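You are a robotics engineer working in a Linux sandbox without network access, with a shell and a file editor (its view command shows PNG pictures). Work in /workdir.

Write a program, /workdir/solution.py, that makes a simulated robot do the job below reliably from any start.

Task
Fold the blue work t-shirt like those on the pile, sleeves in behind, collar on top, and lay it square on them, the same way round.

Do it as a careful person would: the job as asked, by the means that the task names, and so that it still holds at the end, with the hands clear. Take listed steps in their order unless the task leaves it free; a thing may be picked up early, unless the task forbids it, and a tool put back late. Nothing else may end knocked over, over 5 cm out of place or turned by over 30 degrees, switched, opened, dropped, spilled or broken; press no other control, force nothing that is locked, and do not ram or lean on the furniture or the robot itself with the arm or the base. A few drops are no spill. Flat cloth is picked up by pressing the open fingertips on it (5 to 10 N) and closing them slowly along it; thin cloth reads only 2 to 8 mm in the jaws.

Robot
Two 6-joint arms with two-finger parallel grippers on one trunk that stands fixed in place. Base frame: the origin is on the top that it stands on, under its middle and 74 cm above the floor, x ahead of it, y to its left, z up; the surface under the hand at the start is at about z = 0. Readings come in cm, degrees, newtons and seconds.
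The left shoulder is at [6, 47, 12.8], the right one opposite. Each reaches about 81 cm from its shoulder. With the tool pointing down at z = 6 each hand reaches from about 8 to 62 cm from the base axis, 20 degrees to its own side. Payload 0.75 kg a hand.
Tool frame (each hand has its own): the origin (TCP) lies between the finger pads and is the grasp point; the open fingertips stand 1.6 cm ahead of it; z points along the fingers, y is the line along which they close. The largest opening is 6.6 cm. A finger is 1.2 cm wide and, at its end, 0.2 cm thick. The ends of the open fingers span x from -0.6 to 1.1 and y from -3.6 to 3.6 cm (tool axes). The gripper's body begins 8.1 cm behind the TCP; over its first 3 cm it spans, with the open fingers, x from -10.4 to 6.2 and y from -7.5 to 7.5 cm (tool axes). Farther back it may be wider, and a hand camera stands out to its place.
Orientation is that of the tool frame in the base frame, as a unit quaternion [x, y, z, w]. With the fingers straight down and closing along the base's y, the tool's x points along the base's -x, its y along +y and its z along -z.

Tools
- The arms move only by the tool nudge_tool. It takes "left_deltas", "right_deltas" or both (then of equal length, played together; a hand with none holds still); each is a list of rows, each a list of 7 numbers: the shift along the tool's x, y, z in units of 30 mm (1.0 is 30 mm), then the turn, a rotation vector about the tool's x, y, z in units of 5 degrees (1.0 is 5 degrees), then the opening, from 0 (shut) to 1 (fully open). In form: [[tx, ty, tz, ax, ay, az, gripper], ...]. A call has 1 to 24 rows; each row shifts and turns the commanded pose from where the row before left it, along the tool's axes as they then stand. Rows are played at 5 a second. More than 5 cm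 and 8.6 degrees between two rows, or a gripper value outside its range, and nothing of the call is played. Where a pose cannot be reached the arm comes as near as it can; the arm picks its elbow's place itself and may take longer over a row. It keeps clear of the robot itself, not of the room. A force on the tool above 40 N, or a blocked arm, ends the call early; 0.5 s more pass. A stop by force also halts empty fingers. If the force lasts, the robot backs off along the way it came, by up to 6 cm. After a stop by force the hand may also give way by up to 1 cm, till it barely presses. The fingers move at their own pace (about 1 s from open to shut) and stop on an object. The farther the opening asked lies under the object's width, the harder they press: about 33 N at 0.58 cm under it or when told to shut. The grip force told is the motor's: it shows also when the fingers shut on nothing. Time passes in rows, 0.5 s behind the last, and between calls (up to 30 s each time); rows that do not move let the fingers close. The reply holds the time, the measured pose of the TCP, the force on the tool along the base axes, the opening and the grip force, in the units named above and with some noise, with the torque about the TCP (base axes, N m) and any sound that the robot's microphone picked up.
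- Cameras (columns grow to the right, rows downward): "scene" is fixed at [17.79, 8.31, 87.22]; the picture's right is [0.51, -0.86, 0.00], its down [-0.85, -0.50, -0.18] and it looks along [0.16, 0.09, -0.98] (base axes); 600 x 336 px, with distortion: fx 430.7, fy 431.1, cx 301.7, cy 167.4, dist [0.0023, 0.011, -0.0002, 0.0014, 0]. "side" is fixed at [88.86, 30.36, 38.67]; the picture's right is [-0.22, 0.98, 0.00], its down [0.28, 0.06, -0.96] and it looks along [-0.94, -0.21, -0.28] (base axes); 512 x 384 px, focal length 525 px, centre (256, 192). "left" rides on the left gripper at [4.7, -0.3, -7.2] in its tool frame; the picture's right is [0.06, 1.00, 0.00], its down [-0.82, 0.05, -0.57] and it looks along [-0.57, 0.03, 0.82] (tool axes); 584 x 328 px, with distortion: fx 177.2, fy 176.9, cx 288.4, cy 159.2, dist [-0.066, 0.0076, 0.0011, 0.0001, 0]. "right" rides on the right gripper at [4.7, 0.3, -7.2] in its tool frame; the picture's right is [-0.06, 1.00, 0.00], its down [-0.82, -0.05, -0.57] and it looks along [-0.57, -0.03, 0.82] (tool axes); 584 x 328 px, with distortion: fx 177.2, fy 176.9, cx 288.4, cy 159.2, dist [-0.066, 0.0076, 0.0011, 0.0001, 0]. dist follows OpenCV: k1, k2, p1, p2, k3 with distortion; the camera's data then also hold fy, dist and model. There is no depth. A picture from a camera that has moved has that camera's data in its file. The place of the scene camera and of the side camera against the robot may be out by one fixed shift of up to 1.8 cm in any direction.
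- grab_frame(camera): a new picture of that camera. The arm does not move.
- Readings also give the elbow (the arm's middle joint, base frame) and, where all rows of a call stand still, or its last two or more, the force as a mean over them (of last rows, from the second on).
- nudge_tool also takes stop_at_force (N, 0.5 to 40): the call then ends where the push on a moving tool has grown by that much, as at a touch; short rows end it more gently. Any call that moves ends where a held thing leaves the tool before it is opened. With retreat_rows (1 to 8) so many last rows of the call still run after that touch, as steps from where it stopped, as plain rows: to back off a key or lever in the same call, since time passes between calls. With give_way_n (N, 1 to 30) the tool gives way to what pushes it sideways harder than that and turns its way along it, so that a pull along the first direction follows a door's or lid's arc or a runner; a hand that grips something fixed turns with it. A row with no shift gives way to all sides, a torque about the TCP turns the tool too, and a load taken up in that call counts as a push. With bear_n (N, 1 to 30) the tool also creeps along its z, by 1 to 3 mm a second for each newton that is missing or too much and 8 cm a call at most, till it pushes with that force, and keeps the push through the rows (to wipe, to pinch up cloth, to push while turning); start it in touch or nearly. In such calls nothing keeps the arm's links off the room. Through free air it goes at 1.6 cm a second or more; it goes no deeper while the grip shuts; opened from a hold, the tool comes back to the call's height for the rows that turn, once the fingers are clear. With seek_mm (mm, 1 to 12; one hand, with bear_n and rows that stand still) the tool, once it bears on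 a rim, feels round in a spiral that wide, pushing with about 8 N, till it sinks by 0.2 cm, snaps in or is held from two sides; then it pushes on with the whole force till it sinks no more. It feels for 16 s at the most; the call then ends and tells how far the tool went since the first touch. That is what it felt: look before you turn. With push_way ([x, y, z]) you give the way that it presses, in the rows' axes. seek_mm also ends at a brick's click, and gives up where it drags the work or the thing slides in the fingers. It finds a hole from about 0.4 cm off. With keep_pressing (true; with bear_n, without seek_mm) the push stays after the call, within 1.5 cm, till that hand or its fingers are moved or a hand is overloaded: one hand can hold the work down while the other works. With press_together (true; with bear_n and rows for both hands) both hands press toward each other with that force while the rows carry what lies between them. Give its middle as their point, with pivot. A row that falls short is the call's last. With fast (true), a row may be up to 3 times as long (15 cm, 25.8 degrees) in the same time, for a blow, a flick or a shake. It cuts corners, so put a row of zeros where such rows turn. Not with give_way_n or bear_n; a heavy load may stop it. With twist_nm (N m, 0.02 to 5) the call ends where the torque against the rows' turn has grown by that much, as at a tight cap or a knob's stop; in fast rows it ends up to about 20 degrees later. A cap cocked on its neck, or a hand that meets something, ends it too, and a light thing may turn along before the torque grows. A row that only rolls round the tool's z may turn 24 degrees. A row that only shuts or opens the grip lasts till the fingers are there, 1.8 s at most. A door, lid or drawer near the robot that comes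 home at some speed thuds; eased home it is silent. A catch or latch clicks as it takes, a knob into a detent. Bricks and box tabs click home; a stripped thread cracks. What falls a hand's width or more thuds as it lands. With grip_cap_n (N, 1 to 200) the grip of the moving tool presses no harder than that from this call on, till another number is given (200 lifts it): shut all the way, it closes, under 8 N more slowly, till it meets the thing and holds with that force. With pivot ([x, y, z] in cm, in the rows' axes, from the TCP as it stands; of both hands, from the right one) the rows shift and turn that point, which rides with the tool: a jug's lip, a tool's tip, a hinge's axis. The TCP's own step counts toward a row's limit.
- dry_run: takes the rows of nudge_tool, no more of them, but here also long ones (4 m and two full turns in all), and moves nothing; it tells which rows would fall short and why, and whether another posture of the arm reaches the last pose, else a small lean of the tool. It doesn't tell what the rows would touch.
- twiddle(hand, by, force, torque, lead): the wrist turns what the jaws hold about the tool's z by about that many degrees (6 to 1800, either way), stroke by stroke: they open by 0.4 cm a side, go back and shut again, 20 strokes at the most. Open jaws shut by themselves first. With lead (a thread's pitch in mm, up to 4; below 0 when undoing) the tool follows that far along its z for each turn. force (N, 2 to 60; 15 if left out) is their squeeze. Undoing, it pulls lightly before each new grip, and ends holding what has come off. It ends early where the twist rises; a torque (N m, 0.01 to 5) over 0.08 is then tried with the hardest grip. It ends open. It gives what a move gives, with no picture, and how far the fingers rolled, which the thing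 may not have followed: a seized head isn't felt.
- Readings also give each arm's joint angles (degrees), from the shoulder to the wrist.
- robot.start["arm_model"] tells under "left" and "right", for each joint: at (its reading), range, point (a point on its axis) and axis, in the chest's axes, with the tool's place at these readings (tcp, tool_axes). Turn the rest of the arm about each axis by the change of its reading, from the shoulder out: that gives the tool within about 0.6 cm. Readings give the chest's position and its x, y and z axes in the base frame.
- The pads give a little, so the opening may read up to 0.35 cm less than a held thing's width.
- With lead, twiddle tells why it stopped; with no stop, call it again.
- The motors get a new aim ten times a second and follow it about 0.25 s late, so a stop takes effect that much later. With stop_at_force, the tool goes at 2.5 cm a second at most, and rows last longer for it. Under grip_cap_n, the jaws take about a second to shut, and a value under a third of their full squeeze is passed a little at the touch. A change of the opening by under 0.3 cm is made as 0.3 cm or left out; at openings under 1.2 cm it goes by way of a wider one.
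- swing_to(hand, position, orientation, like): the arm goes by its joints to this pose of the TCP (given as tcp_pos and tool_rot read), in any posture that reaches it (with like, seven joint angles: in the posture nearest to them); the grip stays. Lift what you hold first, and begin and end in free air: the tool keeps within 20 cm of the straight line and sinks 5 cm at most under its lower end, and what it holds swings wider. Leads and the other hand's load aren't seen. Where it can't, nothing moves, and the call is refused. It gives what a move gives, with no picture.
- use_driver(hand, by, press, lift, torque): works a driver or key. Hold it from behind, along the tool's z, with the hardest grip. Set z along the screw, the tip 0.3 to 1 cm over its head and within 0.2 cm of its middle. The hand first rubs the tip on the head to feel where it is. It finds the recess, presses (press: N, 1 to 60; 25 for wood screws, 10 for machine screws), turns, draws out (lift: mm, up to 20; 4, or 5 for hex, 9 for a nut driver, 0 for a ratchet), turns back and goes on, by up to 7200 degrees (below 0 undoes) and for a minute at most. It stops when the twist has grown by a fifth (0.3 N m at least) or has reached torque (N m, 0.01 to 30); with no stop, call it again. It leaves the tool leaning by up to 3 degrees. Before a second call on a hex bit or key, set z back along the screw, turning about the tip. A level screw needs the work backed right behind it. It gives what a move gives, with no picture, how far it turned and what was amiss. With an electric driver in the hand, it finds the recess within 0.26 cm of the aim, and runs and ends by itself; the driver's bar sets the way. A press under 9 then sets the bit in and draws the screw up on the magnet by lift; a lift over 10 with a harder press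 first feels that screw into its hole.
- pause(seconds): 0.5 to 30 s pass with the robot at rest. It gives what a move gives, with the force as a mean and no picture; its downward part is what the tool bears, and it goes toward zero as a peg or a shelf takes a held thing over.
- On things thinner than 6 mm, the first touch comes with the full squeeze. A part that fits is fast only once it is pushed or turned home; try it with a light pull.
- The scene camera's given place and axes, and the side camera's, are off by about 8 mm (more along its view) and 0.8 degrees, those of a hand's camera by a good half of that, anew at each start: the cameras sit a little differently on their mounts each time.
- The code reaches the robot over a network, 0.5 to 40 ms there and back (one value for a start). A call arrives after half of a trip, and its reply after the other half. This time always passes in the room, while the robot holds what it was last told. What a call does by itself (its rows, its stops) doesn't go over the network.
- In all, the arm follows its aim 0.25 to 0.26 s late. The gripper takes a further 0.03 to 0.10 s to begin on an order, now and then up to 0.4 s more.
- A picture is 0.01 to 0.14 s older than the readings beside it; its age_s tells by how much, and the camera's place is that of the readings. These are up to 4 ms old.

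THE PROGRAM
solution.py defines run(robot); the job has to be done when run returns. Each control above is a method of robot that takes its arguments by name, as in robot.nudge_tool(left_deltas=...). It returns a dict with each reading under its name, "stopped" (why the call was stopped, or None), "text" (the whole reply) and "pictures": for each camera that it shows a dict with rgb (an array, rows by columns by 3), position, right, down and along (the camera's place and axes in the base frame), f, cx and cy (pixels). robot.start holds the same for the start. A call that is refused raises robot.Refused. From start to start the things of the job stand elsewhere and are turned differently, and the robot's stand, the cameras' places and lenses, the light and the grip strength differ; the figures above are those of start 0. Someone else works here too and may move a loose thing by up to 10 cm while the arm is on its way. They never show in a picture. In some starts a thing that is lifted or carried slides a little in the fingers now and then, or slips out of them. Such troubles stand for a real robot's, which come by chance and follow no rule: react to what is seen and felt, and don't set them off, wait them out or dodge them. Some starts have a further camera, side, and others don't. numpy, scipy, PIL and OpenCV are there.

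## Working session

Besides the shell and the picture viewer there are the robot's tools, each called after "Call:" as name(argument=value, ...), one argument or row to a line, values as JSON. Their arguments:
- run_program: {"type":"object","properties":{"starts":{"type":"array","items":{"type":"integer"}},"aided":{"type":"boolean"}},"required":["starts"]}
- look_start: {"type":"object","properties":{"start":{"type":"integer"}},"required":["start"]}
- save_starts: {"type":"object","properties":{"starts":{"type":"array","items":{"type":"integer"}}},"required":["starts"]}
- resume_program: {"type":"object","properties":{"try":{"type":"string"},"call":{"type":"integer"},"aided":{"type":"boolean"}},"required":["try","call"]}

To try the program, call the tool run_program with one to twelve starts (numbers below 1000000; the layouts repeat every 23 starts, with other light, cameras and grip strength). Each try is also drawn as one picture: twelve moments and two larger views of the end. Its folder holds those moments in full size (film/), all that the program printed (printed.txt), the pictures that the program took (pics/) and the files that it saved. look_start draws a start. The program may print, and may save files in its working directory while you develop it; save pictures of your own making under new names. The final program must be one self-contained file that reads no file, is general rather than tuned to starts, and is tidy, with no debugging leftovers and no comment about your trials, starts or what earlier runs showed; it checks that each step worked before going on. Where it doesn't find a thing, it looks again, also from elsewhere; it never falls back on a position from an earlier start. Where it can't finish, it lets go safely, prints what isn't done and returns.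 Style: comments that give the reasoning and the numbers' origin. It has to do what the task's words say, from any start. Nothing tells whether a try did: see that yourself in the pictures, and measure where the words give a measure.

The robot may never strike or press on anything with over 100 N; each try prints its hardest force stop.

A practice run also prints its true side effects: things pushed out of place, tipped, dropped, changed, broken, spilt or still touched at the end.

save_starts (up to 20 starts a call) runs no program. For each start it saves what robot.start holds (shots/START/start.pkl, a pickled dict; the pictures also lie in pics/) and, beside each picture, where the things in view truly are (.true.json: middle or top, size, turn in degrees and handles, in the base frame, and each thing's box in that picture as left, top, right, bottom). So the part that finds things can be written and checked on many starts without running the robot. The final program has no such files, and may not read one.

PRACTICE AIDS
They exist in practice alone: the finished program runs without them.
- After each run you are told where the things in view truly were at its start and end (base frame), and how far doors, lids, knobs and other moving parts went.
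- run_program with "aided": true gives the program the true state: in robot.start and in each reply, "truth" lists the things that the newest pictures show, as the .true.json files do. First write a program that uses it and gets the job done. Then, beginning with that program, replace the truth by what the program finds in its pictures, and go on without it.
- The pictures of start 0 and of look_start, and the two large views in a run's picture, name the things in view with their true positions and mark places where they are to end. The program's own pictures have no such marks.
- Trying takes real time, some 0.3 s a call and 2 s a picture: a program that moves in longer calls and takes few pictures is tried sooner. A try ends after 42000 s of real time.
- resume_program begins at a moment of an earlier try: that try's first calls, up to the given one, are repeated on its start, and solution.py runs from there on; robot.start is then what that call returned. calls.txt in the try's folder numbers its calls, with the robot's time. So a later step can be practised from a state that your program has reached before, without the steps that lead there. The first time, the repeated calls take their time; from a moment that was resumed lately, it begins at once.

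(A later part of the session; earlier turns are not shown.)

```bash
cd /workdir; cat src/job.py
```

```text
from arms import *
import copy

LOOKOUT = {h: [30, 50 * SIGN[h], 40, -90 * SIGN[h], 0, 1, 0] for h in BOTH}
INSET = 1.9
LOOP = 0.
SIDE_SPANS = 50.5, 64.
CAP = 170  # DBG
U, V = SHIRT.u, SHIRT.v

def inward(plan, tip):
    near = GRID[plan.cloth & (np.linalg.norm(GRID - tip, axis=-1) < 4)]
    if not len(near):
        raise Stopped('no cloth where it should lie')
    return unit(near.mean(0) - tip)

def bluntness(plan, scale=3):
    return np.where(plan.cloth, cv2.GaussianBlur(plan.cloth.astype(np.float32), (0, 0), scale * PX), np.inf)

def least(cost):
    return GRID[np.unravel_index(cost.argmin(), cost.shape)]

def tips(plan):
    """Tips of the cloth's outline, the sharpest first."""
    around, found = bluntness(plan), []
    around = np.where(around < .45, around - .7 * bluntness(plan, 10).clip(0, 1), np.inf)
    while len(found) < 6 and around.min() < np.inf:
        found.append(least(around))
        around[np.linalg.norm(GRID - found[-1], axis=-1) < 8] = np.inf
    return found

def hem_corners(plan):
    part = np.hypot(U - HALF_BODY, V - LENGTH) < 22
    points = SHIRT.points[part] - [HALF_BODY, -LENGTH]
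    pose, share = plan.fit(points, SHIRT.normals[part], plan.search(points, SHIRT.normals[part], range(0, 360, 10)))
    log('  # corner', rr(pose), round(share, 2))  # DBG
    return [pose[:2]] if share > .9 else []

def at_tip(plan, tip, inset):
    into = inward(plan, tip)
    return (*(tip + inset * into), angle(into) + 90)

def edge_at(plan, pose, side, v):
    """u of the cloth's edge on one side."""
    return local(pose, plan.rim(spot(pose, 0, v), pose[2] + 90 - 90 * side))[0]

class Job:
    def __init__(s, robot):
        s.robot, s.arms = robot, Arms(robot)
        s.table = s.pile = s.scene = None
        s.misses, s.avoid = 0, np.full(2, 999.)

    def mirror(s):
        s.arms.swap()
        s.scene.mirror()
        s.table = s.table[[0, 1, 3, 2]]
        s.pile, s.home, s.avoid = mirrored(s.pile), mirrored(s.home), s.avoid * [1, -1]

    def face_pile(s):
        if s.home[1] < 0:
            s.mirror()

    def views(s, hands=BOTH):
        a = s.arms
        if any(np.abs(a.pose[h] - LOOKOUT[h]).max() > 1 for h in hands):
            a.go({h: LOOKOUT[h] for h in hands}, step=13)
        cameras = ['scene'] + [a.name[h] for h in hands]
        replies = [s.robot.grab_frame(camera=c) for c in cameras]
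        remember(s, replies)  # DBG
        views = [View(r['pictures'][c], a.side) for r, c in zip(replies, cameras)]
        if s.scene is None:
            s.table = register(views, np.array([SCENE_SPREAD] + [HAND_SPREAD] * len(hands)))
            s.scene = copy.copy(views[0])
        else:
            views[0].pos, views[0].axes = s.scene.pos, s.scene.axes
            if hands:
                register(views[1:], np.array([HAND_SPREAD] * len(hands)), s.table)
        return views

    def look(s, hands=BOTH, z=.4, hanging=False):
        return Plan(s.views(hands), s.table, z, s.pile, hanging)

    def survey(s):
        s.arms.go({h: [None, None, max(28, s.arms.pose[h][2])] for h in BOTH})
        views = s.views()
        s.pile, cover = find_pile(views, s.table)
        s.home = s.pile.copy()
        s.square = 90. if wrap(s.pile[2]) > 0 else -90.
        log('  # table', rr(s.table), 'pile', rr(s.pile), cover)  # DBG

    def see_pile(s, guess, top=PILE_TOP):
        views = s.views()
        s.pile, cover = find_pile(views, s.table, guess, top)
        if s.pile is None:
            s.pile = guess
        log('  # pile', rr(s.pile), 'wanted', rr(guess), round(cover, 2))  # DBG
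        return views

    def push_pile(s, shift, turn, lengthwise):
        a, pile = s.arms, s.pile
        way = unit(turned(shift, -pile[2]))
        axis = int(lengthwise)
        normal = np.eye(2)[axis] * np.sign(way[axis])
        depth = (HALF_FOLDED + .1 if not lengthwise else 17.7 if way[1] > 0 else 16.5) + .9
        turn = np.clip(wrap(turn), *np.array([-.5, .5]) * np.linalg.norm(shift))
        aside = 170 * np.radians(turn) / np.linalg.norm(shift) * np.array([way[1], -way[0]])
        touch = aside - way * (depth + aside @ normal) / (way @ normal)
        end = pile + [*shift, turn]
        start, stop = placed(pile, touch - 3.3 * normal), placed(end, touch)
        twist = a.twist_for(P, (start + stop) / 2, pile[2] + 90 - 90 * axis, 0)
        a.go({P: [*start, 17, twist, 0, 1]}, {P: [*start, 2.3]}, ease=58.5)
        a.go({P: [*placed(pile, touch)]}, {P: [*stop, 2.3, twist + turn]}, {'rows': 1}, step=2.8, ease=58.5)
        a.go({P: [*placed(end, touch - 3.3 * normal), 2.8]}, {P: [None, None, 21]}, {P: LOOKOUT[P]}, ease=58.5)
        return end

    def slide_pile(s, goal, tolerance, top=PILE_TOP):
        views, clear = None, 39.
        for _ in range(8):
            shift = goal[:2] - s.pile[:2]
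            across, along = np.abs(turned(shift, -s.pile[2]))
            if max(across, along) < tolerance:
                break
            axis = heading(s.pile[2] + 90)
            passes_plate = across > 5 and max(goal[1], s.pile[1]) > 27 and min(goal[1], s.pile[1]) < 66
            if passes_plate and s.pile[0] < clear - 2:
                shift, lengthwise = axis * (clear + .5 - s.pile[0]) / axis[0], True
            elif passes_plate and goal[0] < clear - 1:
                shift, lengthwise = np.array([clear - 1 - s.pile[0], shift[1]]), False
            elif min(across, along) < .4 * max(across, along):
                lengthwise = along > across
            else:
                lengthwise = shift[0] > 0
                shift = axis * (shift @ axis) if lengthwise else shift - axis * (shift @ axis)
            try:
                guess = s.push_pile(shift, goal[2] - s.pile[2], lengthwise)
            except Stopped as why:
                log('STOPPED push', why)  # DBG
                s.arms.go({P: [*(s.arms.pose[P][:2] - 2 * unit(shift)), None]}, {P: [None, None, 21]})
                guess, clear = s.pile + [*shift / 2, 0], clear + 3
            views = s.see_pile(guess, top)
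        return views or s.views()

    def make_room(s):
        if abs(s.pile[1]) < 49:
            s.face_pile()
            end = np.nan_to_num(s.table[2], nan=99)
            s.slide_pile(np.array([39., min(53, end - 12), s.square]), 2.5)

    def middle(s, margin=0.):
        return min(0., s.pile[1] - 51) - margin if s.pile[1] > 0 else 2. + margin / 2

    def pair(s, x, y, z, span):
        return {h: [np.broadcast_to(x, 2)[i], y + SIGN[h] * span / 2, z, None, 0] for i, h in enumerate(BOTH)}

    def stretch(s, x, y, z, span, step, most):
        a = s.arms
        way = s.pair(x, y, z, span)
        a.go({h: [None, None, max(15, a.pose[h][2]), None, 0] for h in BOTH}, {h: way[h][:3] + [OUT, 0] for h in BOTH}, step=7)
        while True:
            reached = np.linalg.norm(a.at(P) - a.at(N))
            if span - reached > 2 or span >= most:
                log('  # span', round(reached, 1))  # DBG
                return reached
            span += step
            a.go(s.pair(x, y, z, span))

    def take_corner(s, views):
        a = s.arms
        plan = Plan(views, s.table, pile=s.pile, hanging=True)
        fresh = [tip for tip in tips(plan) if np.linalg.norm(tip - s.avoid) > 11]
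        spots = [at_tip(plan, tip, 2.6) for tip in hem_corners(plan) + fresh]
        note('heap', plan, dots=[p[:2] for p in spots[:2]])  # DBG
        hands = sorted(BOTH, key=lambda h: a.name[h])
        choices = [(p, [h for h in hands if can_pinch(h, np.array(p[:2]), 34)]) for p in spots if p[0] < s.far_edge() - 2]
        choices = [(p, able[0]) for p, able in choices if able]
        if not choices:
            raise Stopped('no corner of the shirt is in reach')
        place, hand = choices[s.misses % len(choices)]
        s.misses += 1
        a.pinch({hand: place}, wish=20 * np.cos(np.radians(place[2] - 90 - azimuth(hand, place))), above=14)
        a.go({hand: [None, None, 25, None, 0]}, step=6)
        s.misses = 0
        if hand == P:
            s.mirror()

    def put_down(s, x, y):
        a = s.arms
        a.go({N: [x, y, 5, OUT]}, step=6)
        s.avoid = np.array([x, y])
        a.release([N])

    def far_edge(s):
        return np.nan_to_num(s.table[0], nan=70)

    def take_tail(s):
        a = s.arms
        a.go({N: [None, None, max(25, a.pose[N][2]), None, 0]}, {N: [26, -26, 79, OUT]}, {N: [22, -13, 77.5, OUT], 'step': 3}, {'rows': 3}, step=8)
        snap(s, 'hang', ('scene',))  # DBG
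        a.go({N: [32, -44, 50, OUT]}, step=4.9)
        plan = s.look([P], hanging=True)
        cloth = GRID[plan.cloth]
        if not len(cloth):
            raise Stopped('the tail is not to be seen')
        place = at_tip(plan, cloth[(cloth @ [-.2, 1]).argmax()], 3.5)
        note('tail', plan, dots=[place[:2]])  # DBG
        if not can_pinch(P, np.array(place[:2]), 30):
            s.put_down(36, 12)
            raise Stopped('the tail is out of reach')
        a.pinch({P: place})
        return s.stretch(36, s.middle(5), 52, 54, 4.5, 76)

    def turn_over(s, plan, pose, hem):
        near = edge_at(plan, pose, -1, 14) + 3
        spots = {P: (*s.below_shoulder(plan, pose, max(near, -19)), pose[2]), N: (*spot(hem, HALF_BODY - 2.2, LENGTH - 2.2), hem[2] + 45)}
        note('turn', plan, dots=[p[:2] for p in spots.values()])  # DBG
        s.arms.pinch(spots)
        return s.stretch(36, s.middle(5), 52, 62, 4, 76)

    def trail(s, span):
        a = s.arms
        if span > SIDE_SPANS[1]:
            y = s.middle(6)
            a.go(s.pair(28, y, 47, span), {'rows': 1}, s.pair([51, 52], y, 9, span), step=4.9)
        else:
            a.go(s.pair(25, 2, 77, span - 1), {'rows': 5}, step=7)
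            a.go(s.pair(30, 5, 62, span - 1), s.pair([58, 52], 10, 34, span - 1), s.pair([64, 58], 10, 14, span - 1), step=4.9)
        a.release([P], up=6)
        return s.look([P], hanging=True)

    def next_hold(s, plan, span):
        """Where the free hand is to pinch, and the span that is sure to be slack there."""
        held = s.arms.pose[N][:2]
        if span > SIDE_SPANS[1]:
            part = (U < 5) & (V < 34)
            pose = plan.search(SHIRT.points[part], SHIRT.normals[part], range(10, 70, 5), (np.array([-HALF_BODY, -LENGTH]), held, 12))
            pose, share = plan.fit_near(SHIRT, pose, -18, 6, 17)
        else:
            part = (U > -20) & (U < 14) & (V < 7)
            pose = plan.search(SHIRT.points[part], SHIRT.normals[part], range(60, 111, 5), (np.zeros(2), np.array([24, 8]), 14))
            pose, share = plan.fit_part(part, pose)
        away = np.linalg.norm(GRID - held, axis=-1)
        cost = GRID @ [1, .4 * (span < SIDE_SPANS[1])] + 60 * bluntness(plan)
        place = (*spot(pose, -17.2, 4.9 + 2.2), pose[2] + 20) if share > .9 else at_tip(plan, least(np.where((away > 25) & (away < 56) & (GRID[..., 0] > 11), cost, np.inf)), 3.)
        note('lobe', plan, [placed(pose, SHIRT.corners)], [place[:2]], pose=pose, share=share)  # DBG
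        return place, 50 if share > .9 else max(28, np.linalg.norm(place[:2] - held) - 3)

    def lay_by_side(s, span):
        a = s.arms
        for _ in range(3):
            if SIDE_SPANS[0] < span < SIDE_SPANS[1]:
                break
            place, slack = s.next_hold(s.trail(span), span)
            s.cap()  # DBG
            if not a.holds(N):
                raise Stopped('the corner has slipped out')
            a.pinch({P: place})
            span = s.stretch(46, s.middle(), 54, slack, 4, 76)
        s.lay(min(span, 62) - 1, np.array([11, 8]))
        s.avoid = a.pose[N][:2].copy()

    def cap(s):  # DBG
        if s.arms.last['time'] > CAP: raise Stopped('dev cap fold')  # DBG

    def lay(s, span, ends):
        a, y = s.arms, s.middle()
        a.go(s.pair(66, y, 52, span), {'rows': 2}, step=5)
        a.go(s.pair(ends + 39, y, 33, span), s.pair(ends + 19, y, 11, span), s.pair(ends + 5, y, 3, span), s.pair(ends, y, 2.2, span), step=4.9)
        a.release(BOTH)

    def find_flat(s, plan):
        part = (U > -12) & (U < 30)
        pose = plan.search(SHIRT.points[part], SHIRT.normals[part], range(-30, 31, 5), (np.zeros(2), np.array([31, 32]), 25))
        pose, _ = plan.fit_part(part, pose)
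        top, top_share = plan.fit_part((U > -11) & (U < 20) & (V < 7), pose)
        hem, hem_share = plan.fit_part((U > -10) & (V > 48), pose)
        axis = top[:2] - spot(hem, 0, LENGTH)
        pose = np.r_[top[:2], angle(axis) - 90]
        flat = min(top_share, hem_share) > .8 and abs(np.linalg.norm(axis) - LENGTH) < 6
        u, v = np.moveaxis(local(pose, GRID) * [1, -1], -1, 0)
        chest = plan.cloth & (plan.distance < -2) & (np.abs(u) < 11) & (np.abs(v - 20) < 8)
        white, yellow = plan.ink(chest) if flat else ([], [])
        if plan.area > 1500:  # DBG
            note('laid', plan, [placed(top, SHIRT.points[V < 30]), placed(hem, SHIRT.points[V > 35])], pose=pose, turns=[top[2], hem[2]], length=np.linalg.norm(axis), shares=[top_share, hem_share], yellow=len(yellow) / PX**2, ink=local(pose, white.mean(0)) if len(white) else [], near=[edge_at(plan, pose, -1, v) for v in (8, 20, 34, 48, 58)], far=[edge_at(plan, pose, 1, v) for v in (34, 48, 58)])  # DBG
        return flat, len(yellow) > 2 * PX**2, pose, hem

    def see_flat(s):
        """Look for the shirt lying open, with its collar to either side."""
        views = s.views()
        for _ in range(2):
            plan = Plan(views, s.table, pile=s.pile)
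            found = s.find_flat(plan)
            if found[0]:
                break
            s.mirror()
            for v in views:
                v.mirror()
        return (plan, *found)

    def spread(s):
        a = s.arms
        for _ in range(3):
            if a.holds(N):
                span = s.take_tail()
            elif a.holds(P):
                s.mirror()
                span = s.take_tail()
                s.mirror()
            else:
                plan, flat, face_up, pose, hem = s.see_flat()
                if flat and face_up and max(edge_at(plan, pose, -1, v) for v in (10, 55)) < -12.5:
                    return plan, pose
                s.cap()  # DBG
                if flat:
                    span = s.turn_over(plan, pose, hem)
                else:
                    s.take_corner(plan.views)
                    span = s.take_tail()
            s.lay_by_side(span)
        raise Stopped('the shirt does not lie flat yet')

    def below_shoulder(s, plan, pose, u):
        return plan.rim(spot(pose, u, 12), pose[2] + 90) - (INSET + .2) * heading(pose[2] + 90)

    def take_line(s, plan, pose, u_top, u_hem):
        spots = {P: s.below_shoulder(plan, pose, u_top), N: plan.rim(spot(pose, u_hem, 50), pose[2] - 90) + INSET * heading(pose[2] + 90)}
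        note('tuck', plan, dots=list(spots.values()), u=[u_top, u_hem])  # DBG
        s.arms.pinch({h: (*spots[h], pose[2]) for h in BOTH})
        return spots, np.linalg.norm(spots[P] - spots[N]) + .5

    def fold_near(s, plan, pose):
        a = s.arms
        spots, span = s.take_line(plan, pose, -14.7, -14.2)
        a.go({h: [*spots[h], 15] for h in BOTH}, s.pair(46, s.middle(), 54, span), step=7)
        s.lay(span, np.array([13.5, 13.5]))

    def fold_far(s):
        a, plan, height = s.arms, s.look(), 21
        flat, face_up, pose, _ = s.find_flat(plan)
        top, hem = edge_at(plan, pose, -1, 9), edge_at(plan, pose, -1, 56)
        if not (flat and face_up and abs(top + HALF_FOLDED) < 4 and abs(hem + HALF_FOLDED) < 5):
            raise Stopped('the first side is not folded in')
        spots, span = s.take_line(plan, pose, (top + 3 * HALF_FOLDED) / 2 + .5, hem + 2 * HALF_FOLDED)
        along, inward, centre = unit(spots[P] - spots[N]), -heading(pose[2]), (spots[P] + spots[N]) / 2
        def line(back, z):
            return {h: [*(centre + back * inward + SIGN[h] * span / 2 * along), z, None, 0] for h in BOTH}
        a.go(line(2.5, 5), line(height - 1, height), {'rows': 2}, line(6, 6.5), line(-1, 2.2), {'rows': 1}, step=4.5)
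        a.release(BOTH)
        return pose

    def carry(s, half):
        a = s.arms
        held = angle(a.pose[P][:2] - a.pose[N][:2])
        twist = {h: a.pose[h][3] for h in BOTH}
        def line(middle, z, turn):
            return {h: [*(middle + SIGN[h] * half * heading(turn)), z, twist[h] + wrap(turn - held), 12, 0] for h in BOTH}
        return line, held

    def fold_across(s, pose):
        a = s.arms
        if s.home[1] < 0:
            s.mirror()
            pose = mirrored(pose)
        plan = s.look(z=.7)
        top, share = plan.fit_part((np.abs(U) < 11.5) & (V < 12), pose)
        pose[:2] = top[:2]
        edges = np.array([[edge_at(plan, pose, side, v) for v in (8, 20, 34, 48, 58)] for side in (-1, 1)])
        toward = s.square > 0
        v = FOLDED_LENGTH + .8 + (LOOP if toward else -LOOP)
        spots = {h: spot(pose, edge_at(plan, pose, side, v) - 2.1 * side, v) for h, side in zip(BOTH, (1, -1) if toward else (-1, 1))}
        note('strip', plan, [placed(top, SHIRT.points[(np.abs(U) < 14) & (V < 12)])], list(spots.values()), share=share, left=edges[0], right=edges[1])  # DBG
        if np.abs(edges[1] - edges[0] - 27)[:3].max() > 7:
            raise Stopped('the sides are not folded in')
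        a.pinch({h: (*spots[h], pose[2] + 90) for h in BOTH}, z=.3)
        line, held = s.carry(np.linalg.norm(spots[P] - spots[N]) / 2 + .3)
        middle = (spots[P] + spots[N]) / 2
        swing = [line(middle + (np.array([36, -12]) - middle) * k, 41, held + wrap(90 - held) * k) for k in (.25, .5, .75, 1)]
        a.go(line(middle, 41, held), *swing, line(np.array([54, -19]), 39, 90), {'rows': 3}, step=4.5)
        snap(s, 'hang')  # DBG
        a.go(line(np.array([21, -19]), 6.5, 90), line(np.array([15, -19]), 3, 90), {'rows': 1}, step=4)
        a.release(BOTH)

    def find_packet(s, plan, middle):
        fold = [plan.rim(middle + [-8, y], 180) for y in (-8, 8)]
        pose = np.r_[(fold[0] + fold[1]) / 2, angle(fold[1] - fold[0])]
        sides = np.array([[edge_at(plan, pose, side, v) for v in (5, 15, 25)] for side in (-1, 1)])
        pose[:2] = spot(pose, sides[:, 0].mean(), 0)
        length = [-local(pose, plan.rim(spot(pose, u + sides[:, 2].mean() - sides[:, 0].mean(), 15), pose[2] - 90))[1] for u in (-7.3, 0, 7.3)]
        note('packet', plan, [[spot(pose, -14, 0), spot(pose, 14, 0)]], pose=pose, left=sides[0], right=sides[1], length=length)  # DBG
        return pose, sides[1, 0] - sides[0, 0], np.mean(length[::2]) + .4

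    def stack(s):
        a = s.arms
        plan = s.look(z=1.5)
        pose, width, length = s.find_packet(plan, np.array([30, -19]))
        if abs(width - 27) > 7 or abs(length - FOLDED_LENGTH) > 9:
            raise Stopped('the cross fold has not held')
        clear = max(spot(pose, width / 2, v)[1] for v in (0, length))
        s.slide_pile(np.array([36., clear + HALF_FOLDED + 2.5, s.square]), 2.)
        bite = (1., 2.5)[ST % 2]
        a.pinch({h: (*spot(pose, SIGN[h] * (width / 2 - 2.3), bite), pose[2] + 90) for h in BOTH}, z=.7, above=12, wish=12, gap=.65)
        line, held = s.carry(width / 2 - 2)
        turn = 90 + wrap(s.pile[2] - s.square)
        def over(v, z):
            return line(spot(s.pile, 0, v - FOLDED_LENGTH / 2), PILE_TOP + z, turn)
        end = (FOLDED_LENGTH + length) / 2 - LOOP
        a.go(line(spot(pose, 0, 4), 10, held), line(spot(pose, 0, 22), 36, held), line(spot(pose, 0, 22), PILE_TOP + 41, held), over(-5, 41), over(-5, 36), {'rows': 4}, step=4.5)
        snap(s, 'above')  # DBG
        a.go(over(end - 6, 6.5), over(end, 3.2), {'rows': 1}, step=3.5, ease=58.5)
        snap(s, 'down')  # DBG
        a.release(BOTH)
        plan = Plan(s.views(), s.table, PILE_TOP + 1.5)
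        note('done', plan, [placed(s.pile, PILE.points)], pile=s.pile)  # DBG
        snap(s, 'end', ('side',))  # DBG

    def recover(s):
        a = s.arms
        keep = [h for h in BOTH if a.holds(h)][-1:]
        for h in BOTH:
            if h not in keep and a.pose[h][5] < 1:
                a.release([h], up=max(0, 16 - a.pose[h][2]))
        if keep and abs(s.pile[1]) < 45:
            y = -18 * np.sign(s.pile[1])
            a.go({keep[0]: [28, 10 * SIGN[keep[0]], 66, OUT]}, {keep[0]: [24, y, 48, OUT]}, {keep[0]: [20, y, 14, OUT]}, step=6)
            a.release(keep)

def run(robot):
    job = Job(robot)
    job.survey()
    for _ in range(10):
        try:
            job.make_room()
            job.fold_near(*job.spread())
            job.fold_across(job.fold_far())
            job.stack()
            break
        except Stopped as why:
            log('STOPPED', why)  # DBG
            if 'fold' in str(why): break  # DBG
            try:
                job.recover()
            except Stopped as why:
                log('STOPPED in recover', why)  # DBG
    else:
        print('Not done')
        return  # DBG
    if abs(job.pile[1]) > 45: return  # DBG
    job.face_pile()
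    job.slide_pile(job.home, 1.8, PILE_TOP + 1.5)
```

```bash
cd /workdir; cat src/xb.py; cat src/xp.py; cat tools/tsh.py; cat tools/mock.py; cat tools/mock3.py; cat tools/vs.py; cat tools/lk.py; ls runs | wc -l; ls shots
```

```text
from job import *

class B(Job):
    def resume(s, pile):
        views = s.views()
        s.pile, _ = find_pile(views, s.table, np.array(pile))
        s.home, s.square = np.array([30.5, 19.8, 78.5]), 90.
        log('  # table', rr(s.table), 'pile', rr(s.pile))

    def rod(s, half):
        a = s.arms
        held = 90 + wrap(angle(a.pose[P][:2] - a.pose[N][:2]) - 90)
        twist = {h: a.pose[h][3] for h in BOTH}
        def line(middle, z, turn):
            return {h: [*(middle + SIGN[h] * half * heading(turn)), z, twist[h] + turn - held, 0, 0, 0] for h in BOTH}
        return line, held

    def double(s, pose, goal, width=21.8):
        """goal: pose of the doubled shirt's neck."""
        a = s.arms
        v = 34.6
        near = -np.sign(heading(goal[2])[0])
        spots = {h: spot(pose, near * SIGN[h] * width, v) for h in BOTH}
        turn = 90 + wrap(angle(near * heading(goal[2])) - 90)
        a.pinch({N: (*spots[N], pose[2] + 90)}, gap=.9)
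        spots = {h: p + [4, -5] for h, p in spots.items()}
        a.go({N: [*spots[N], 2.5]}, step=2, ease=58.8)
        plan = s.look([P])
        spots[P] = plan.rim(spots[P] + [10, 1.], 180) + [1.7, 0]
        note('tuck', plan, dots=[spots[P]])
        a.pinch({P: (*spots[P], pose[2] + 90)}, gap=.9)
        line, held = s.rod(width + .2)
        middle, start = (spots[P] + spots[N]) / 2, spot(goal, 0, -.5)
        swing = [line(middle + (start - middle) * k, 39, held + (turn - held) * k) for k in np.linspace(0, 1, 9)]
        a.go(line(middle, 10, held), *swing, {'rows': 2}, step=4.5, ease=58.5)
        snap(s, 'hang')
        a.go(line(spot(goal, 0, v - 11), 10, turn), line(spot(goal, 0, v - 3), 4, turn), line(spot(goal, 0, v), 3, turn), {'rows': 1}, step=4, ease=58.5)
        a.release(BOTH)

    def find_doubled(s, plan, guess):
        ends = [plan.rim(spot(guess, u, 20), guess[2] - 90) for u in (-9, 9)]
        pose = np.r_[guess[:2], angle(ends[1] - ends[0])]
        top, share = plan.fit_part((np.abs(U) < 11.5) & (V < 7), pose)
        pose[:2] = top[:2]
        length = -local(pose, np.mean(ends, 0))[1]
        sides = [[edge_at(plan, pose, side, v) for v in (10, 20, length - 4)] for side in (-1, 1)]
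        note('doubled', plan, [placed(top, SHIRT.points[V < 30])], pose=pose, top=top[2], share=share, length=length, left=sides[0], right=sides[1])
        return pose, length

    def fold_sides(s, plan, pose, length, goal, base):
        a = s.arms
        near = -np.sign(heading(pose[2])[0])
        u = near * 14.5
        top = plan.rim(spot(pose, u, 14), pose[2] + 90)
        ends = top - 2.2 * heading(pose[2] + 90), spot(pose, u, length - 2.)
        a.pinch({N: (*ends[0], pose[2] - 90, 2.), P: (*ends[1], pose[2])}, gap=.95, z=.1)
        ends = a.pose[N][:2].copy(), a.pose[P][:2].copy()
        line, held = s.rod(np.linalg.norm(ends[0] - ends[1]) / 2 + .4)
        turn, v = held + wrap(goal[2] - pose[2]), -local(pose, np.mean(ends, 0))[1]
        def over(w, z):
            return line(spot(goal, -near * w, v), base + z, turn)
        middle = np.mean(ends, 0)
        a.go(line(middle, 10, held), line(middle - near * 14 * heading(pose[2]), 40, held), over(-8, 52), {'rows': 3}, step=4.5, ease=58.5)
        snap(s, 'above')
        a.go(over(12, 31), {'rows': 1}, step=3.5, ease=58.5)
        snap(s, 'reverse')
        a.go(over(2, 22), over(-7, 11), over(-12, 4.5), over(-13.8, 2.8), {'rows': 1}, step=3.5, ease=58.5)
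        a.release(BOTH)
        plan = s.look(z=base + 1.5)
        note('done', plan, [placed(np.r_[spot(goal, 0, FOLDED_LENGTH / 2), goal[2]], PILE.points)], left=[edge_at(plan, goal, -1, v) for v in (8, 15, 22, 30)], right=[edge_at(plan, goal, 1, v) for v in (8, 15, 22, 30)])
        snap(s, 'end', ('side',))

    def across(s, pose):
        a = s.arms
        plan = s.look(z=.7)
        top, share = plan.fit_part((np.abs(U) < 11.5) & (V < 12), pose)
        pose[:2] = top[:2]
        v = FOLDED_LENGTH + .8
        sides = dict(zip(BOTH, (1, -1)))
        spots = {h: spot(pose, edge_at(plan, pose, side, v) - 2.2 * side, v) for h, side in sides.items()}
        note('strip', plan, dots=list(spots.values()))
        a.pinch({h: (*spots[h], pose[2] + 90 + 90 * side, 2.5) for h, side in sides.items()}, z=.1, gap=.95)
        middle = (spots[P] + spots[N]) / 2
        line, held = s.rod(np.linalg.norm(a.pose[P][:2] - a.pose[N][:2]) / 2 + .5)
        swing = [line(middle + (np.array([36, -12]) - middle) * k, 41, held + wrap(90 - held) * k) for k in (.25, .5, .75, 1)]
        a.go(line(middle, 41, held), *swing, line(np.array([54, -19]), 39, 90), {'rows': 3}, step=4.5)
        snap(s, 'hang')
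        a.go(line(np.array([21, -19]), 6.5, 90), line(np.array([15, -19]), 3, 90), {'rows': 1}, step=4)
        a.release(BOTH, gap=.7)
        s.find_packet(s.look(z=1.5), np.array([30, -19]))
        snap(s, 'lies', ('side',))

def run(robot):
    job = B(robot)
    job.resume([40.6, 54.2, 85.6])
    if robot.start['time'] > 110:
        return job.across(np.array([29., -36., 180.]))
    plan, flat, face_up, pose, hem = job.see_flat()
    if job.home[1] < 0:
        job.mirror()
        pose = mirrored(pose)
    goal = np.array([31.5, -27., 175.])
    job.double(pose, goal)
    plan = job.look(z=.7)
    pose, length = job.find_doubled(plan, goal)
    snap(job, 'lies', ('side',))
    job.fold_sides(plan, pose, length, np.array([32., -17., 180.]), 0.)
from xb import *

def scoop(a, h, edge, into, outside, gap, roll, press=.6, pin=False, shove=0.):
    """outer fingertip comes down `outside` cm off the edge"""
    g = gap * 6.6
    twist = azimuth(h, edge) - wrap(azimuth(h, edge) - into + 90, 180)
    sign = np.sign(heading(twist + 90) @ heading(into))
    c, n = heading(roll)
    def at(tip, share, z=0.):
        w = g * share / 2
        return {h: [*(edge + (tip + w * c - 1.7 * n) * heading(into)), z + 1.8 * c + (w + .2) * n - press, twist, 0, gap * share, sign * roll]}
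    shares = (.8, .6, .4, .2, 0, 0, 0)
    a.go(at(-outside, 1, 8), at(-outside, 1, 2.5), {**at(-outside, 1), 'rows': 2}, {**at(-outside + shove, 1), 'rows': 2},
         *[{**at(-outside + shove + g * c * (1 - k) * (1 if pin else .5), k), 'rows': 1} for k in shares], ease=58.8)

def run(robot):
    job = B(robot)
    a = job.arms
    T = [dict(outside=1.2, gap=.75, roll=0), dict(outside=1.2, gap=.75, roll=7), dict(outside=1.2, gap=.75, roll=4, pin=True), dict(outside=1.2, gap=.6, roll=35, shove=2.5),
         None, dict(outside=1.2, gap=1, roll=3), dict(outside=1.2, gap=.6, roll=15, shove=1.5), dict(outside=-.8, gap=.75, roll=0, press=1.)]
    for i, t in enumerate(T):
        if i % 4 == 0:
            plan = job.look()
            note('laid', plan)
        edge = plan.rim(np.array([(21, 44, 29, 37)[i % 4], 10.]), 90)
        log('  # trial', i, t, rr(edge))
        try:
            if t: scoop(a, P, edge, -90, **t)
            else: a.pinch({P: (edge[0], edge[1] - 2, 0)}, gap=1)
            a.go({P: [None, None, 7]}, {'rows': 2}, step=3)
            snap(job, 'held', ('left',))
            a.go({P: [None, edge[1] - .5, 2.6]}, step=3)
        except Stopped as why:
            log('STOPPED', why)
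        a.release([P], gap=.8, up=6)
import sys,os,json,time; sys.path[:0]=['/workdir/src']; os.makedirs('/tmp/mock_start1',exist_ok=True); os.chdir('/tmp/mock_start1')
from shove import *
rng=np.random.default_rng(0)
def move(p,goal,tol,cloth,lean,table):
    out=[]
    for _ in range(7):
        if misfit(p,goal)<tol: break
        sh,h=plan_shove(p,goal,table,cloth,lean)
        if sh is None: out.append('none'); break
        p=shoved(p,sh+[0,rng.normal(0,.8),rng.normal(0,2),rng.normal(0,.6)])[0]; out.append(h+str(int(sh[0]))+':'+str(int(sh[3])))
    return p,' '.join(out)+f' ={misfit(p,goal):.1f}'
t0=time.time()
for st in range(0,23,int(sys.argv[1])):
    T=json.load(open(f'/workdir/shots/{st}/pics/000_scene.true.json'))['things']
    pl=[t for t in T if t['name'].startswith('folded')][0]; tee=[t for t in T if t['name'].startswith('blue')][0]
    B=st in(2,3,12,14,18,19); y=pl['yaw']%180
    home=np.array([*pl['centre'][:2],y-180*B]); cl=np.array(tee['corners'])[:,:2]
    if home[1]<0: home=mirrored(home); cl=cl*[1,-1]
    table=np.array([73,5,np.nan,np.nan]) if B else np.array([59.5,np.nan,66,np.nan])
    p,a=(home,'') if home[1]>49 else move(home,np.array([39,53,90*np.sign(home[2])]),3.5,cl,0,table)
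    line=f'{st} {np.round(home)} park[{a}]'
    for c,yy in((180,15),(0,22)):
        cloth=np.array([[x,yy-21.5] for x in range(12,62,6)])
        q,b=move(p,np.array([38,yy,c]),3,cloth,0,table); q,d=move(q,home,2.7,np.zeros((0,2)),22,table); line+=f' in{c}[{b}] home[{d}]'
    print(line,flush=True)
print(time.time()-t0)
"""kinematic stand-in, to catch coding errors only"""
import sys,os,pickle,json,numpy as np,importlib.util
from scipy.spatial.transform import Rotation as Rot
class Mock:
    class Refused(Exception): pass
    def __init__(s,st,truths=None):
        s.start=pickle.load(open(f'/workdir/shots/{st}/start.pkl','rb')); s.s={k:v for k,v in s.start.items() if k!='pictures'}
        s.truth=json.load(open(f'/workdir/shots/{st}/pics/000_scene.true.json'))['things']; s.start['truth']=s.truth; s.truths=truths or {}; s.k=0
    def nudge_tool(s,left_deltas=None,right_deltas=None,fast=False,**kw):
        s.s=dict(s.s)
        for h,rows in(('left',left_deltas),('right',right_deltas)):
            if not rows: continue
            assert len(rows)<=24
            p=np.array(s.s[h+'_tcp_pos']); R=Rot.from_quat(s.s[h+'_tool_rot'])
            for r in rows:
                r=np.array(r); m=3 if fast else 1
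                assert np.linalg.norm(r[:3])*3<=5*m and np.linalg.norm(r[3:6])*5<=8.6*m and 0<=r[6]<=1,r
                p=p+R.apply(r[:3]*3); R=R*Rot.from_rotvec(np.radians(r[3:6]*5))
            s.s[h+'_tcp_pos']=p.tolist(); s.s[h+'_tool_rot']=R.as_quat().tolist(); s.s[h+'_opening']=max(.25,round(r[6]*6.6,2)); n=len(rows)
        s.s['time']=round(s.s['time']+.2*n+.5,1); s.s['stopped']=None; s.s['text']='time'
        return s.s
    def grab_frame(s,camera):
        if camera=='scene':
            s.k+=1
            if s.k in s.truths: [t for t in s.truth if t['name'].startswith('blue')][0].update(s.truths[s.k])
        return {'pictures':{camera:s.start['pictures'][camera]},'truth':s.truth}
def go(st,truths=None):
    d=f'/tmp/mock_start{st}'; os.system(f'rm -rf {d}; mkdir -p {d}'); os.chdir(d)
    sp=importlib.util.spec_from_file_location('sol','/workdir/solution.py'); m=importlib.util.module_from_spec(sp); sp.loader.exec_module(m)
    m.run(Mock(st%23,truths))
"""kinematic stand-in with fixed pictures: mock3.py run start look module"""
import sys,os,pickle,importlib; sys.path[:0]=['/workdir/tools','/workdir/src']
from mock import *
run,st,k,mod=sys.argv[1:5]; d='/tmp/mock_start1'; os.system(f'rm -rf {d}; mkdir -p {d}'); os.chdir(d)
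from rp import pic,looks
J=importlib.import_module(mod); L=looks(run,st)
class M(Mock):
    def grab_frame(s,camera):
        if camera=='side': raise s.Refused('no')
        return {'pictures':{camera:pic(L[int(k)]['files'][camera])},'truth':s.truth}
r=M(5); r.start['time']=float((sys.argv+[0])[5]); J.run(r)
# vs.py run pattern ncols scale x0 x1 y0 y1 starts... : sheet of the program's plan drawings
import sys,glob,cv2,os; sys.path.insert(0,'/workdir/tools')
from vw import sheet
run,pat,n,sc=sys.argv[1],sys.argv[2],int(sys.argv[3]),float(sys.argv[4]); x0,x1,y0,y1=map(float,sys.argv[5:9]); ims=[]
for a in sys.argv[9:]:
    st,_,ix=a.partition(':')
    fs=sorted(f for p in pat.split(',') for f in glob.glob(f'/workdir/runs/{run}_start{st}/v*_{p}.jpg'))
    if ix: fs=[fs[int(i)] for i in ix.split(',') if -len(fs)<=int(i)<len(fs)]
    for f in fs:
        im=cv2.imread(f)[int((82-x1)*8):int((82-x0)*8),int((100-y1)*8):int((100-y0)*8)]
        im=cv2.resize(im,None,fx=sc/8,fy=sc/8,interpolation=cv2.INTER_AREA); cv2.putText(im,st+' '+os.path.basename(f)[1:-4],(3,14),0,.5,(0,0,255),1); ims.append(im)
print(len(ims)); sheet(ims,n,'/workdir/out/a.png')
import pickle,glob,re,sys; sys.path[:0]=['/workdir/tools','/workdir/src']
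from vw import *
def looks(run,st):
    d=f'/workdir/runs/{run}_start{st}'; L=pickle.load(open(d+'/looks.pkl','rb'))
    fs=sorted((f for f in glob.glob(d+'/pics/*.png') if not f.split('/')[-1].startswith('000')),key=lambda f:int(f.split('/')[-1].split('_')[0])); i=0
    for l in L:
        l['files']=dict(zip(l['cams'],fs[i:i+len(l['cams'])])); i+=len(l['cams'])
    return L
if __name__=='__main__':
    # lk.py run tags cams ncols width [crop l,t,r,b fractions] starts
    run,tags,cams,n,w,crop=sys.argv[1],sys.argv[2].split(','),sys.argv[3].split(','),int(sys.argv[4]),int(sys.argv[5]),list(map(float,sys.argv[6].split(','))); ims=[]
    for st in sys.argv[7:]:
        for c in cams:
            for k,l in enumerate(looks(run,st)):
                if l['tag'] in tags and c in l['files']:
                    im=cv2.imread(l['files'][c]); H,W=im.shape[:2]; im=im[int(crop[1]*H):int(crop[3]*H),int(crop[0]*W):int(crop[2]*W)]
                    im=np.clip(im*(200/np.percentile(im,97)),0,255).astype(np.uint8)
                    im=cv2.resize(im,(w,int(w*im.shape[0]/im.shape[1])),interpolation=cv2.INTER_AREA); cv2.putText(im,f"{st} {k} {l['tag']}",(3,14),0,.5,(0,0,255),1); ims.append(im)
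    print(len(ims)); sheet(ims,n,'/workdir/out/a.png')
101
0
1
10
11
12
13
14
15
16
17
18
19
2
20
21
22
3
4
5
6
7
8
9
```

View /workdir/start0/pics/000_scene.png

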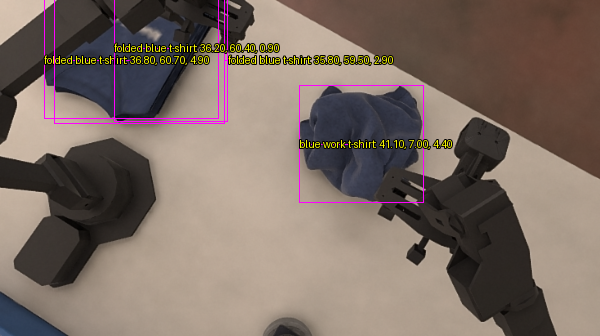

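```bash
cd /workdir; ls runs | tr '\n' ' '; ls runs/016_start5 runs/016_start5/film; cat runs/016_start5/log.txt | cut -c1-220; cat shots/5/pics/000_scene.true.json | head -c 2500
```

```text
003_start13 004_start12 004_start13 004_start17 004_start20 005_start0 005_start16 005_start21 005_start23 005_start4 005_start6 006_start0 006_start16 006_start21 006_start23 006_start4 006_start6 007_start0 007_start14 007_start15 007_start16 007_start2 007_start21 007_start3 007_start4 007_start6 007_start7 007_start8 007_start9 008_start11 008_start15 008_start31 008_start34 008_start38 008_start54 008_start57 008_start61 008_start77 008_start8 008_start80 008_start84 009_start14 009_start16 009_start3 009_start4 009_start6 009_start7 009_start8 009_start9 010_start0 010_start11 010_start12 010_start13 010_start14 010_start16 010_start18 010_start3 010_start4 010_start7 010_start8 010_start9 011_start0 011_start1 011_start10 011_start14 011_start16 011_start19 011_start2 011_start3 011_start4 011_start5 011_start7 011_start9 012_start0 012_start1 012_start10 012_start14 012_start16 012_start19 012_start2 012_start3 012_start4 012_start5 012_start7 012_start9 013_start0 013_start1 013_start10 013_start14 013_start16 013_start19 013_start2 013_start3 013_start4 013_start5 013_start7 013_start9 014_start5 015_start5 016_start5 017_start5 runs/016_start5:
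calls.txt
film
film.png
log.txt
looks.pkl
pics
printed.txt
solution.py
v01_laid.jpg
v02_tuck.jpg
v04_doubled.jpg
v08_done.jpg

runs/016_start5/film:
00_84s.png
01_85s.png
02_97s.png
03_98s.png
04_104s.png
05_109s.png
06_118s.png
07_126s.png
08_126s.png
09_129s.png
10_137s.png
11_137s.png
  # truth {'centre': [29.8, -4.4, 0.3], 'own_corners': [[50.5, 29.8, 1.2], [9.4, 29.8, 1.2], [20.8, -19.0, 0.1], [62.5, -22.0, -1.9]], 'neck': [27.6, -34.6, 0.2], 'lies_open': 0.88, 'top_z': 2.3} [41.4, 54.0, 4.9] 84.0
  # table [59.6, nan, nan, nan] pile [40.6, 54.0, 85.4]
  # truth {'centre': [29.8, -4.4, 0.3], 'own_corners': [[50.5, 29.8, 1.2], [9.4, 29.8, 1.2], [20.8, -19.0, 0.1], [62.5, -22.0, -1.9]], 'neck': [27.6, -34.6, 0.2], 'lies_open': 0.88, 'top_z': 2.3} [41.4, 54.0, 4.9] 84.0
  # 1 laid {'pose': [22.62, 32.25, 11.43], 'turns': [5.33, 22.01], 'length': 69.28, 'shares': [0.74, 0.52], 'yellow': 0.0, 'ink': [], 'near': [-19.2, -21.4, -23.2, -24.8, -26.3], 'far': [23.5, 26.2, 48.6]} area 3010 dots
  # 1 laid {'pose': [27.55, 36.27, 0.96], 'turns': [2.94, 2.34], 'length': 66.72, 'shares': [1.0, 0.98], 'yellow': 12.81, 'ink': [0.44, -18.3], 'near': [-19.3, -20.3, -22.0, -22.5, -23.1], 'far': [24.3, 24.0, 23.4]} area
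t=97.0 w=133 n=18 N[49.9, -2.0, 1.1, -2.9] t21 e[0.1, 0.4, 1.0] F[9.0, 12.0, 9.0] o0.46
t=98.3 w=149 n=4 N[53.9, -7.0, 2.5, -2.9] t21 e[-0.3, 0.9, -0.4] F[17.0, 20.0, 1.0] o0.46
  # truth {'centre': [32.9, -5.7, 0.4], 'own_corners': [[57.4, 22.6, 1.2], [16.4, 27.5, 1.2], [22.0, -19.1, 0.1], [62.1, -19.4, -2.9]], 'neck': [29.0, -33.7, 0.2], 'lies_open': 0.81, 'top_z': 2.9} [41.4, 54.0, 4.9] 84.0
  # 2 tuck {} area 2652 dots [[10.5, -5.3]]
t=104.3 w=239 n=19 P[10.5, -5.3, 1.0, -1.0] t0 e[0.3, -0.2, 1.0] F[0.0, -3.0, 15.0] o0.36
t=108.9 w=306 n=20 P[9.5, -25.6, 39.0, -3.7] t86 e[0.7, 0.2, -1.3] F[0.0, 23.0, -9.0] o0.36 N[53.4, -29.4, 39.0, -5.6] t31 e[0.4, 0.4, -0.5] F[-1.0, 0.0, -6.0] o0.43
  # truth {'centre': [31.8, -28.6, 23.3], 'own_corners': [[56.2, -23.7, 7.8], [12.7, -26.3, 1.6], [12.0, -28.3, 20.3], [57.4, -29.0, 15.0]], 'neck': [26.9, -29.2, 8.1], 'lies_open': 0.1, 'top_z': 38.6} None None
  # 3 hang
t=112.5 w=367 n=15 P[12.6, 9.4, 3.0, -3.7] t0 e[0.5, 0.2, -0.2] F[2.0, -11.0, 1.0] o0.34 N[56.4, 5.6, 3.0, -5.6] t44 e[-0.2, -0.0, 0.2] F[-14.0, -14.0, 3.0] o0.43
t=115.3 w=422 n=7 P[12.6, 9.4, 15.0, -3.7] t0 e[0.5, 0.7, -1.0] F[1.0, -2.0, -6.0] o2.93 N[56.4, 5.6, 15.0, -5.6] t57 e[-0.1, 0.1, -2.3] F[6.0, 6.0, -6.0] o2.93
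t=117.6 w=425 n=9 P[30.0, 50.0, 40.0, -90.0] t4 e[0.1, 0.3, -0.2] F[-5.0, 0.0, -10.0] o6.6 N[30.0, -50.0, 40.0, 90.0] t4 e[0.3, -0.1, -0.0] F[-1.0, -1.0, -7.0] o6.6
  # truth {'centre': [34.2, -4.8, 0.7], 'own_corners': [[59.1, -20.5, 0.2], [14.7, -13.6, 0.1], [13.5, -6.8, 1.0], [58.4, -15.2, 0.5]], 'neck': [28.4, -19.9, 0.9], 'lies_open': 0.48, 'top_z': 2.8} [41.4, 54.0, 4.9] 84.0
  # 4 doubled {'pose': [32.41, -24.27, 175.64], 'top': 176.54, 'share': 0.81, 'length': 34.6, 'left': [-48.8, -48.0, -24.0], 'right': [23.6, 27.6, 23.8]} area 1591 dots []
  # truth {'centre': [34.2, -4.8, 0.7], 'own_corners': [[59.1, -20.5, 0.2], [14.7, -13.6, 0.1], [13.5, -6.8, 1.0], [58.4, -15.2, 0.5]], 'neck': [28.4, -19.9, 0.9], 'lies_open': 0.48, 'top_z': 2.8} [41.4, 54.0, 4.9] 84.0
  # 5 lies
t=122.3 w=489 n=18 P[20.4, 9.3, 1.1, -94.4] t0 e[0.6, -0.2, 1.0] F[-0.0, 0.0, 14.0] o0.62 N[18.5, -16.0, 1.3, -4.4] t0 e[0.5, 0.0, 1.0] F[-4.0, -12.0, 17.0] o0.77
t=126.3 w=601 n=17 P[24.0, 16.0, 52.0, -90.0] t40 e[0.3, -0.4, -0.4] F[-1.0, 2.0, -12.0] o0.53 N[24.0, -10.2, 52.0, 0.0] t47 e[-0.2, 0.8, -0.4] F[4.0, 10.0, 12.0] o0.55
  # truth {'centre': [26.5, 3.5, 34.1], 'own_corners': [[27.2, -11.6, 12.8], [22.2, -6.9, 45.4], [21.1, 7.2, 29.5], [30.3, -3.7, 6.6]], 'neck': [28.1, -9.2, 44.4], 'lies_open': 0.11, 'top_z': 52.9} None None
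  # 6 above
t=128.9 w=667 n=10 P[44.0, 16.0, 31.0, -90.0] t10 e[0.2, -0.0, -0.0] F[-15.0, 11.0, -14.0] o0.53 N[44.0, -10.2, 31.0, 0.0] t20 e[-0.3, 0.2, 0.5] F[2.0, 2.0, 4.0] o0.53
  # truth {'centre': [44.1, 2.9, 14.7], 'own_corners': [[39.3, -12.5, 0.2], [41.7, -10.7, 25.2], [39.8, 5.2, 8.8], [33.1, -3.7, 0.2]], 'neck': [47.7, -10.7, 23.9], 'lies_open': 0.14, 'top_z': 32.5} None None
  # 7 reverse
t=132.3 w=759 n=14 P[18.2, 16.0, 2.8, -90.0] t0 e[0.8, 0.2, 0.4] F[2.0, -2.0, 8.0] o0.5 N[18.2, -10.2, 2.8, 0.0] t0 e[0.4, 0.3, 0.7] F[2.0, 4.0, 5.0] o0.53
t=134.3 w=783 n=7 P[18.2, 16.0, 14.8, -90.0] t0 e[0.4, 0.7, -0.8] F[1.0, -1.0, -6.0] o3.0 N[18.2, -10.2, 14.8, 0.0] t0 e[0.2, -0.3, -0.9] F[0.0, 1.0, -7.0] o2.93
t=136.5 w=785 n=8 P[30.0, 50.0, 40.0, -90.0] t4 e[0.1, 0.2, 0.1] F[-6.0, -1.0, -10.0] o6.6 N[30.0, -50.0, 40.0, 90.0] t4 e[-0.0, 0.0, 0.1] F[-7.0, 2.0, -11.0] o6.6
  # truth {'centre': [30.7, 3.1, 1.3], 'own_corners': [[37.0, -12.1, 0.2], [17.7, -13.0, 0.2], [30.9, 4.7, 0.1], [30.9, -3.7, 0.1]], 'neck': [28.4, -12.4, 1.2], 'lies_open': 0.3, 'top_z': 5.4} [41.4, 54.0, 4.9] 84.0
  # 8 done {'left': [-14.5, -14.8, -14.0, -12.7], 'right': [18.7, 17.6, 16.9, 16.7]} area 995 dots []
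  # truth {'centre': [30.7, 3.1, 1.3], 'own_corners': [[37.0, -12.1, 0.2], [17.7, -13.0, 0.2], [30.9, 4.7, 0.1], [30.9, -3.7, 0.1]], 'neck': [28.4, -12.4, 1.2], 'lies_open': 0.3, 'top_z': 5.4} [41.4, 54.0, 4.9] 84.0
  # 9 end
{"time_s": 0.0, "things": [{"name": "blue work t-shirt", "centre": [39.6, -20.9, 4.4], "corners": [[28.9, -14.8, 3.6], [37.2, -33.4, 0.9], [54.7, -22.3, 0.7], [46.3, -8.4, 0.8]], "top_z": 11.7, "own_corners": [[37.7, -27.6, 0.1], [46.3, -8.4, 0.8], [47.4, -18.6, 0.1], [44.8, -21.6, 0.1]], "lies_open": 0.14, "neck": [49.1, -17.6, 0.1], "box": [337, 106, 448, 205]}, {"name": "folded blue t-shirt", "centre": [31.1, 20.2, 4.9], "size": [28.6, 37.2, 2.0], "yaw": 78.0, "tilt": 0, "foot_top_z": [3.9, 5.9], "box": [163, 154, 298, 318]}, {"name": "folded blue t-shirt", "centre": [30.0, 20.1, 2.9], "size": [28.6, 37.2, 2.0], "yaw": 79.0, "tilt": 0, "foot_top_z": [1.6, 4.1], "box": [199, 160, 301, 320]}, {"name": "folded blue t-shirt", "centre": [30.7, 20.3, 0.9], "size": [28.6, 37.2, 2.0], "yaw": 76.0, "tilt": 0, "foot_top_z": [-0.4, 2.2]}]}
```

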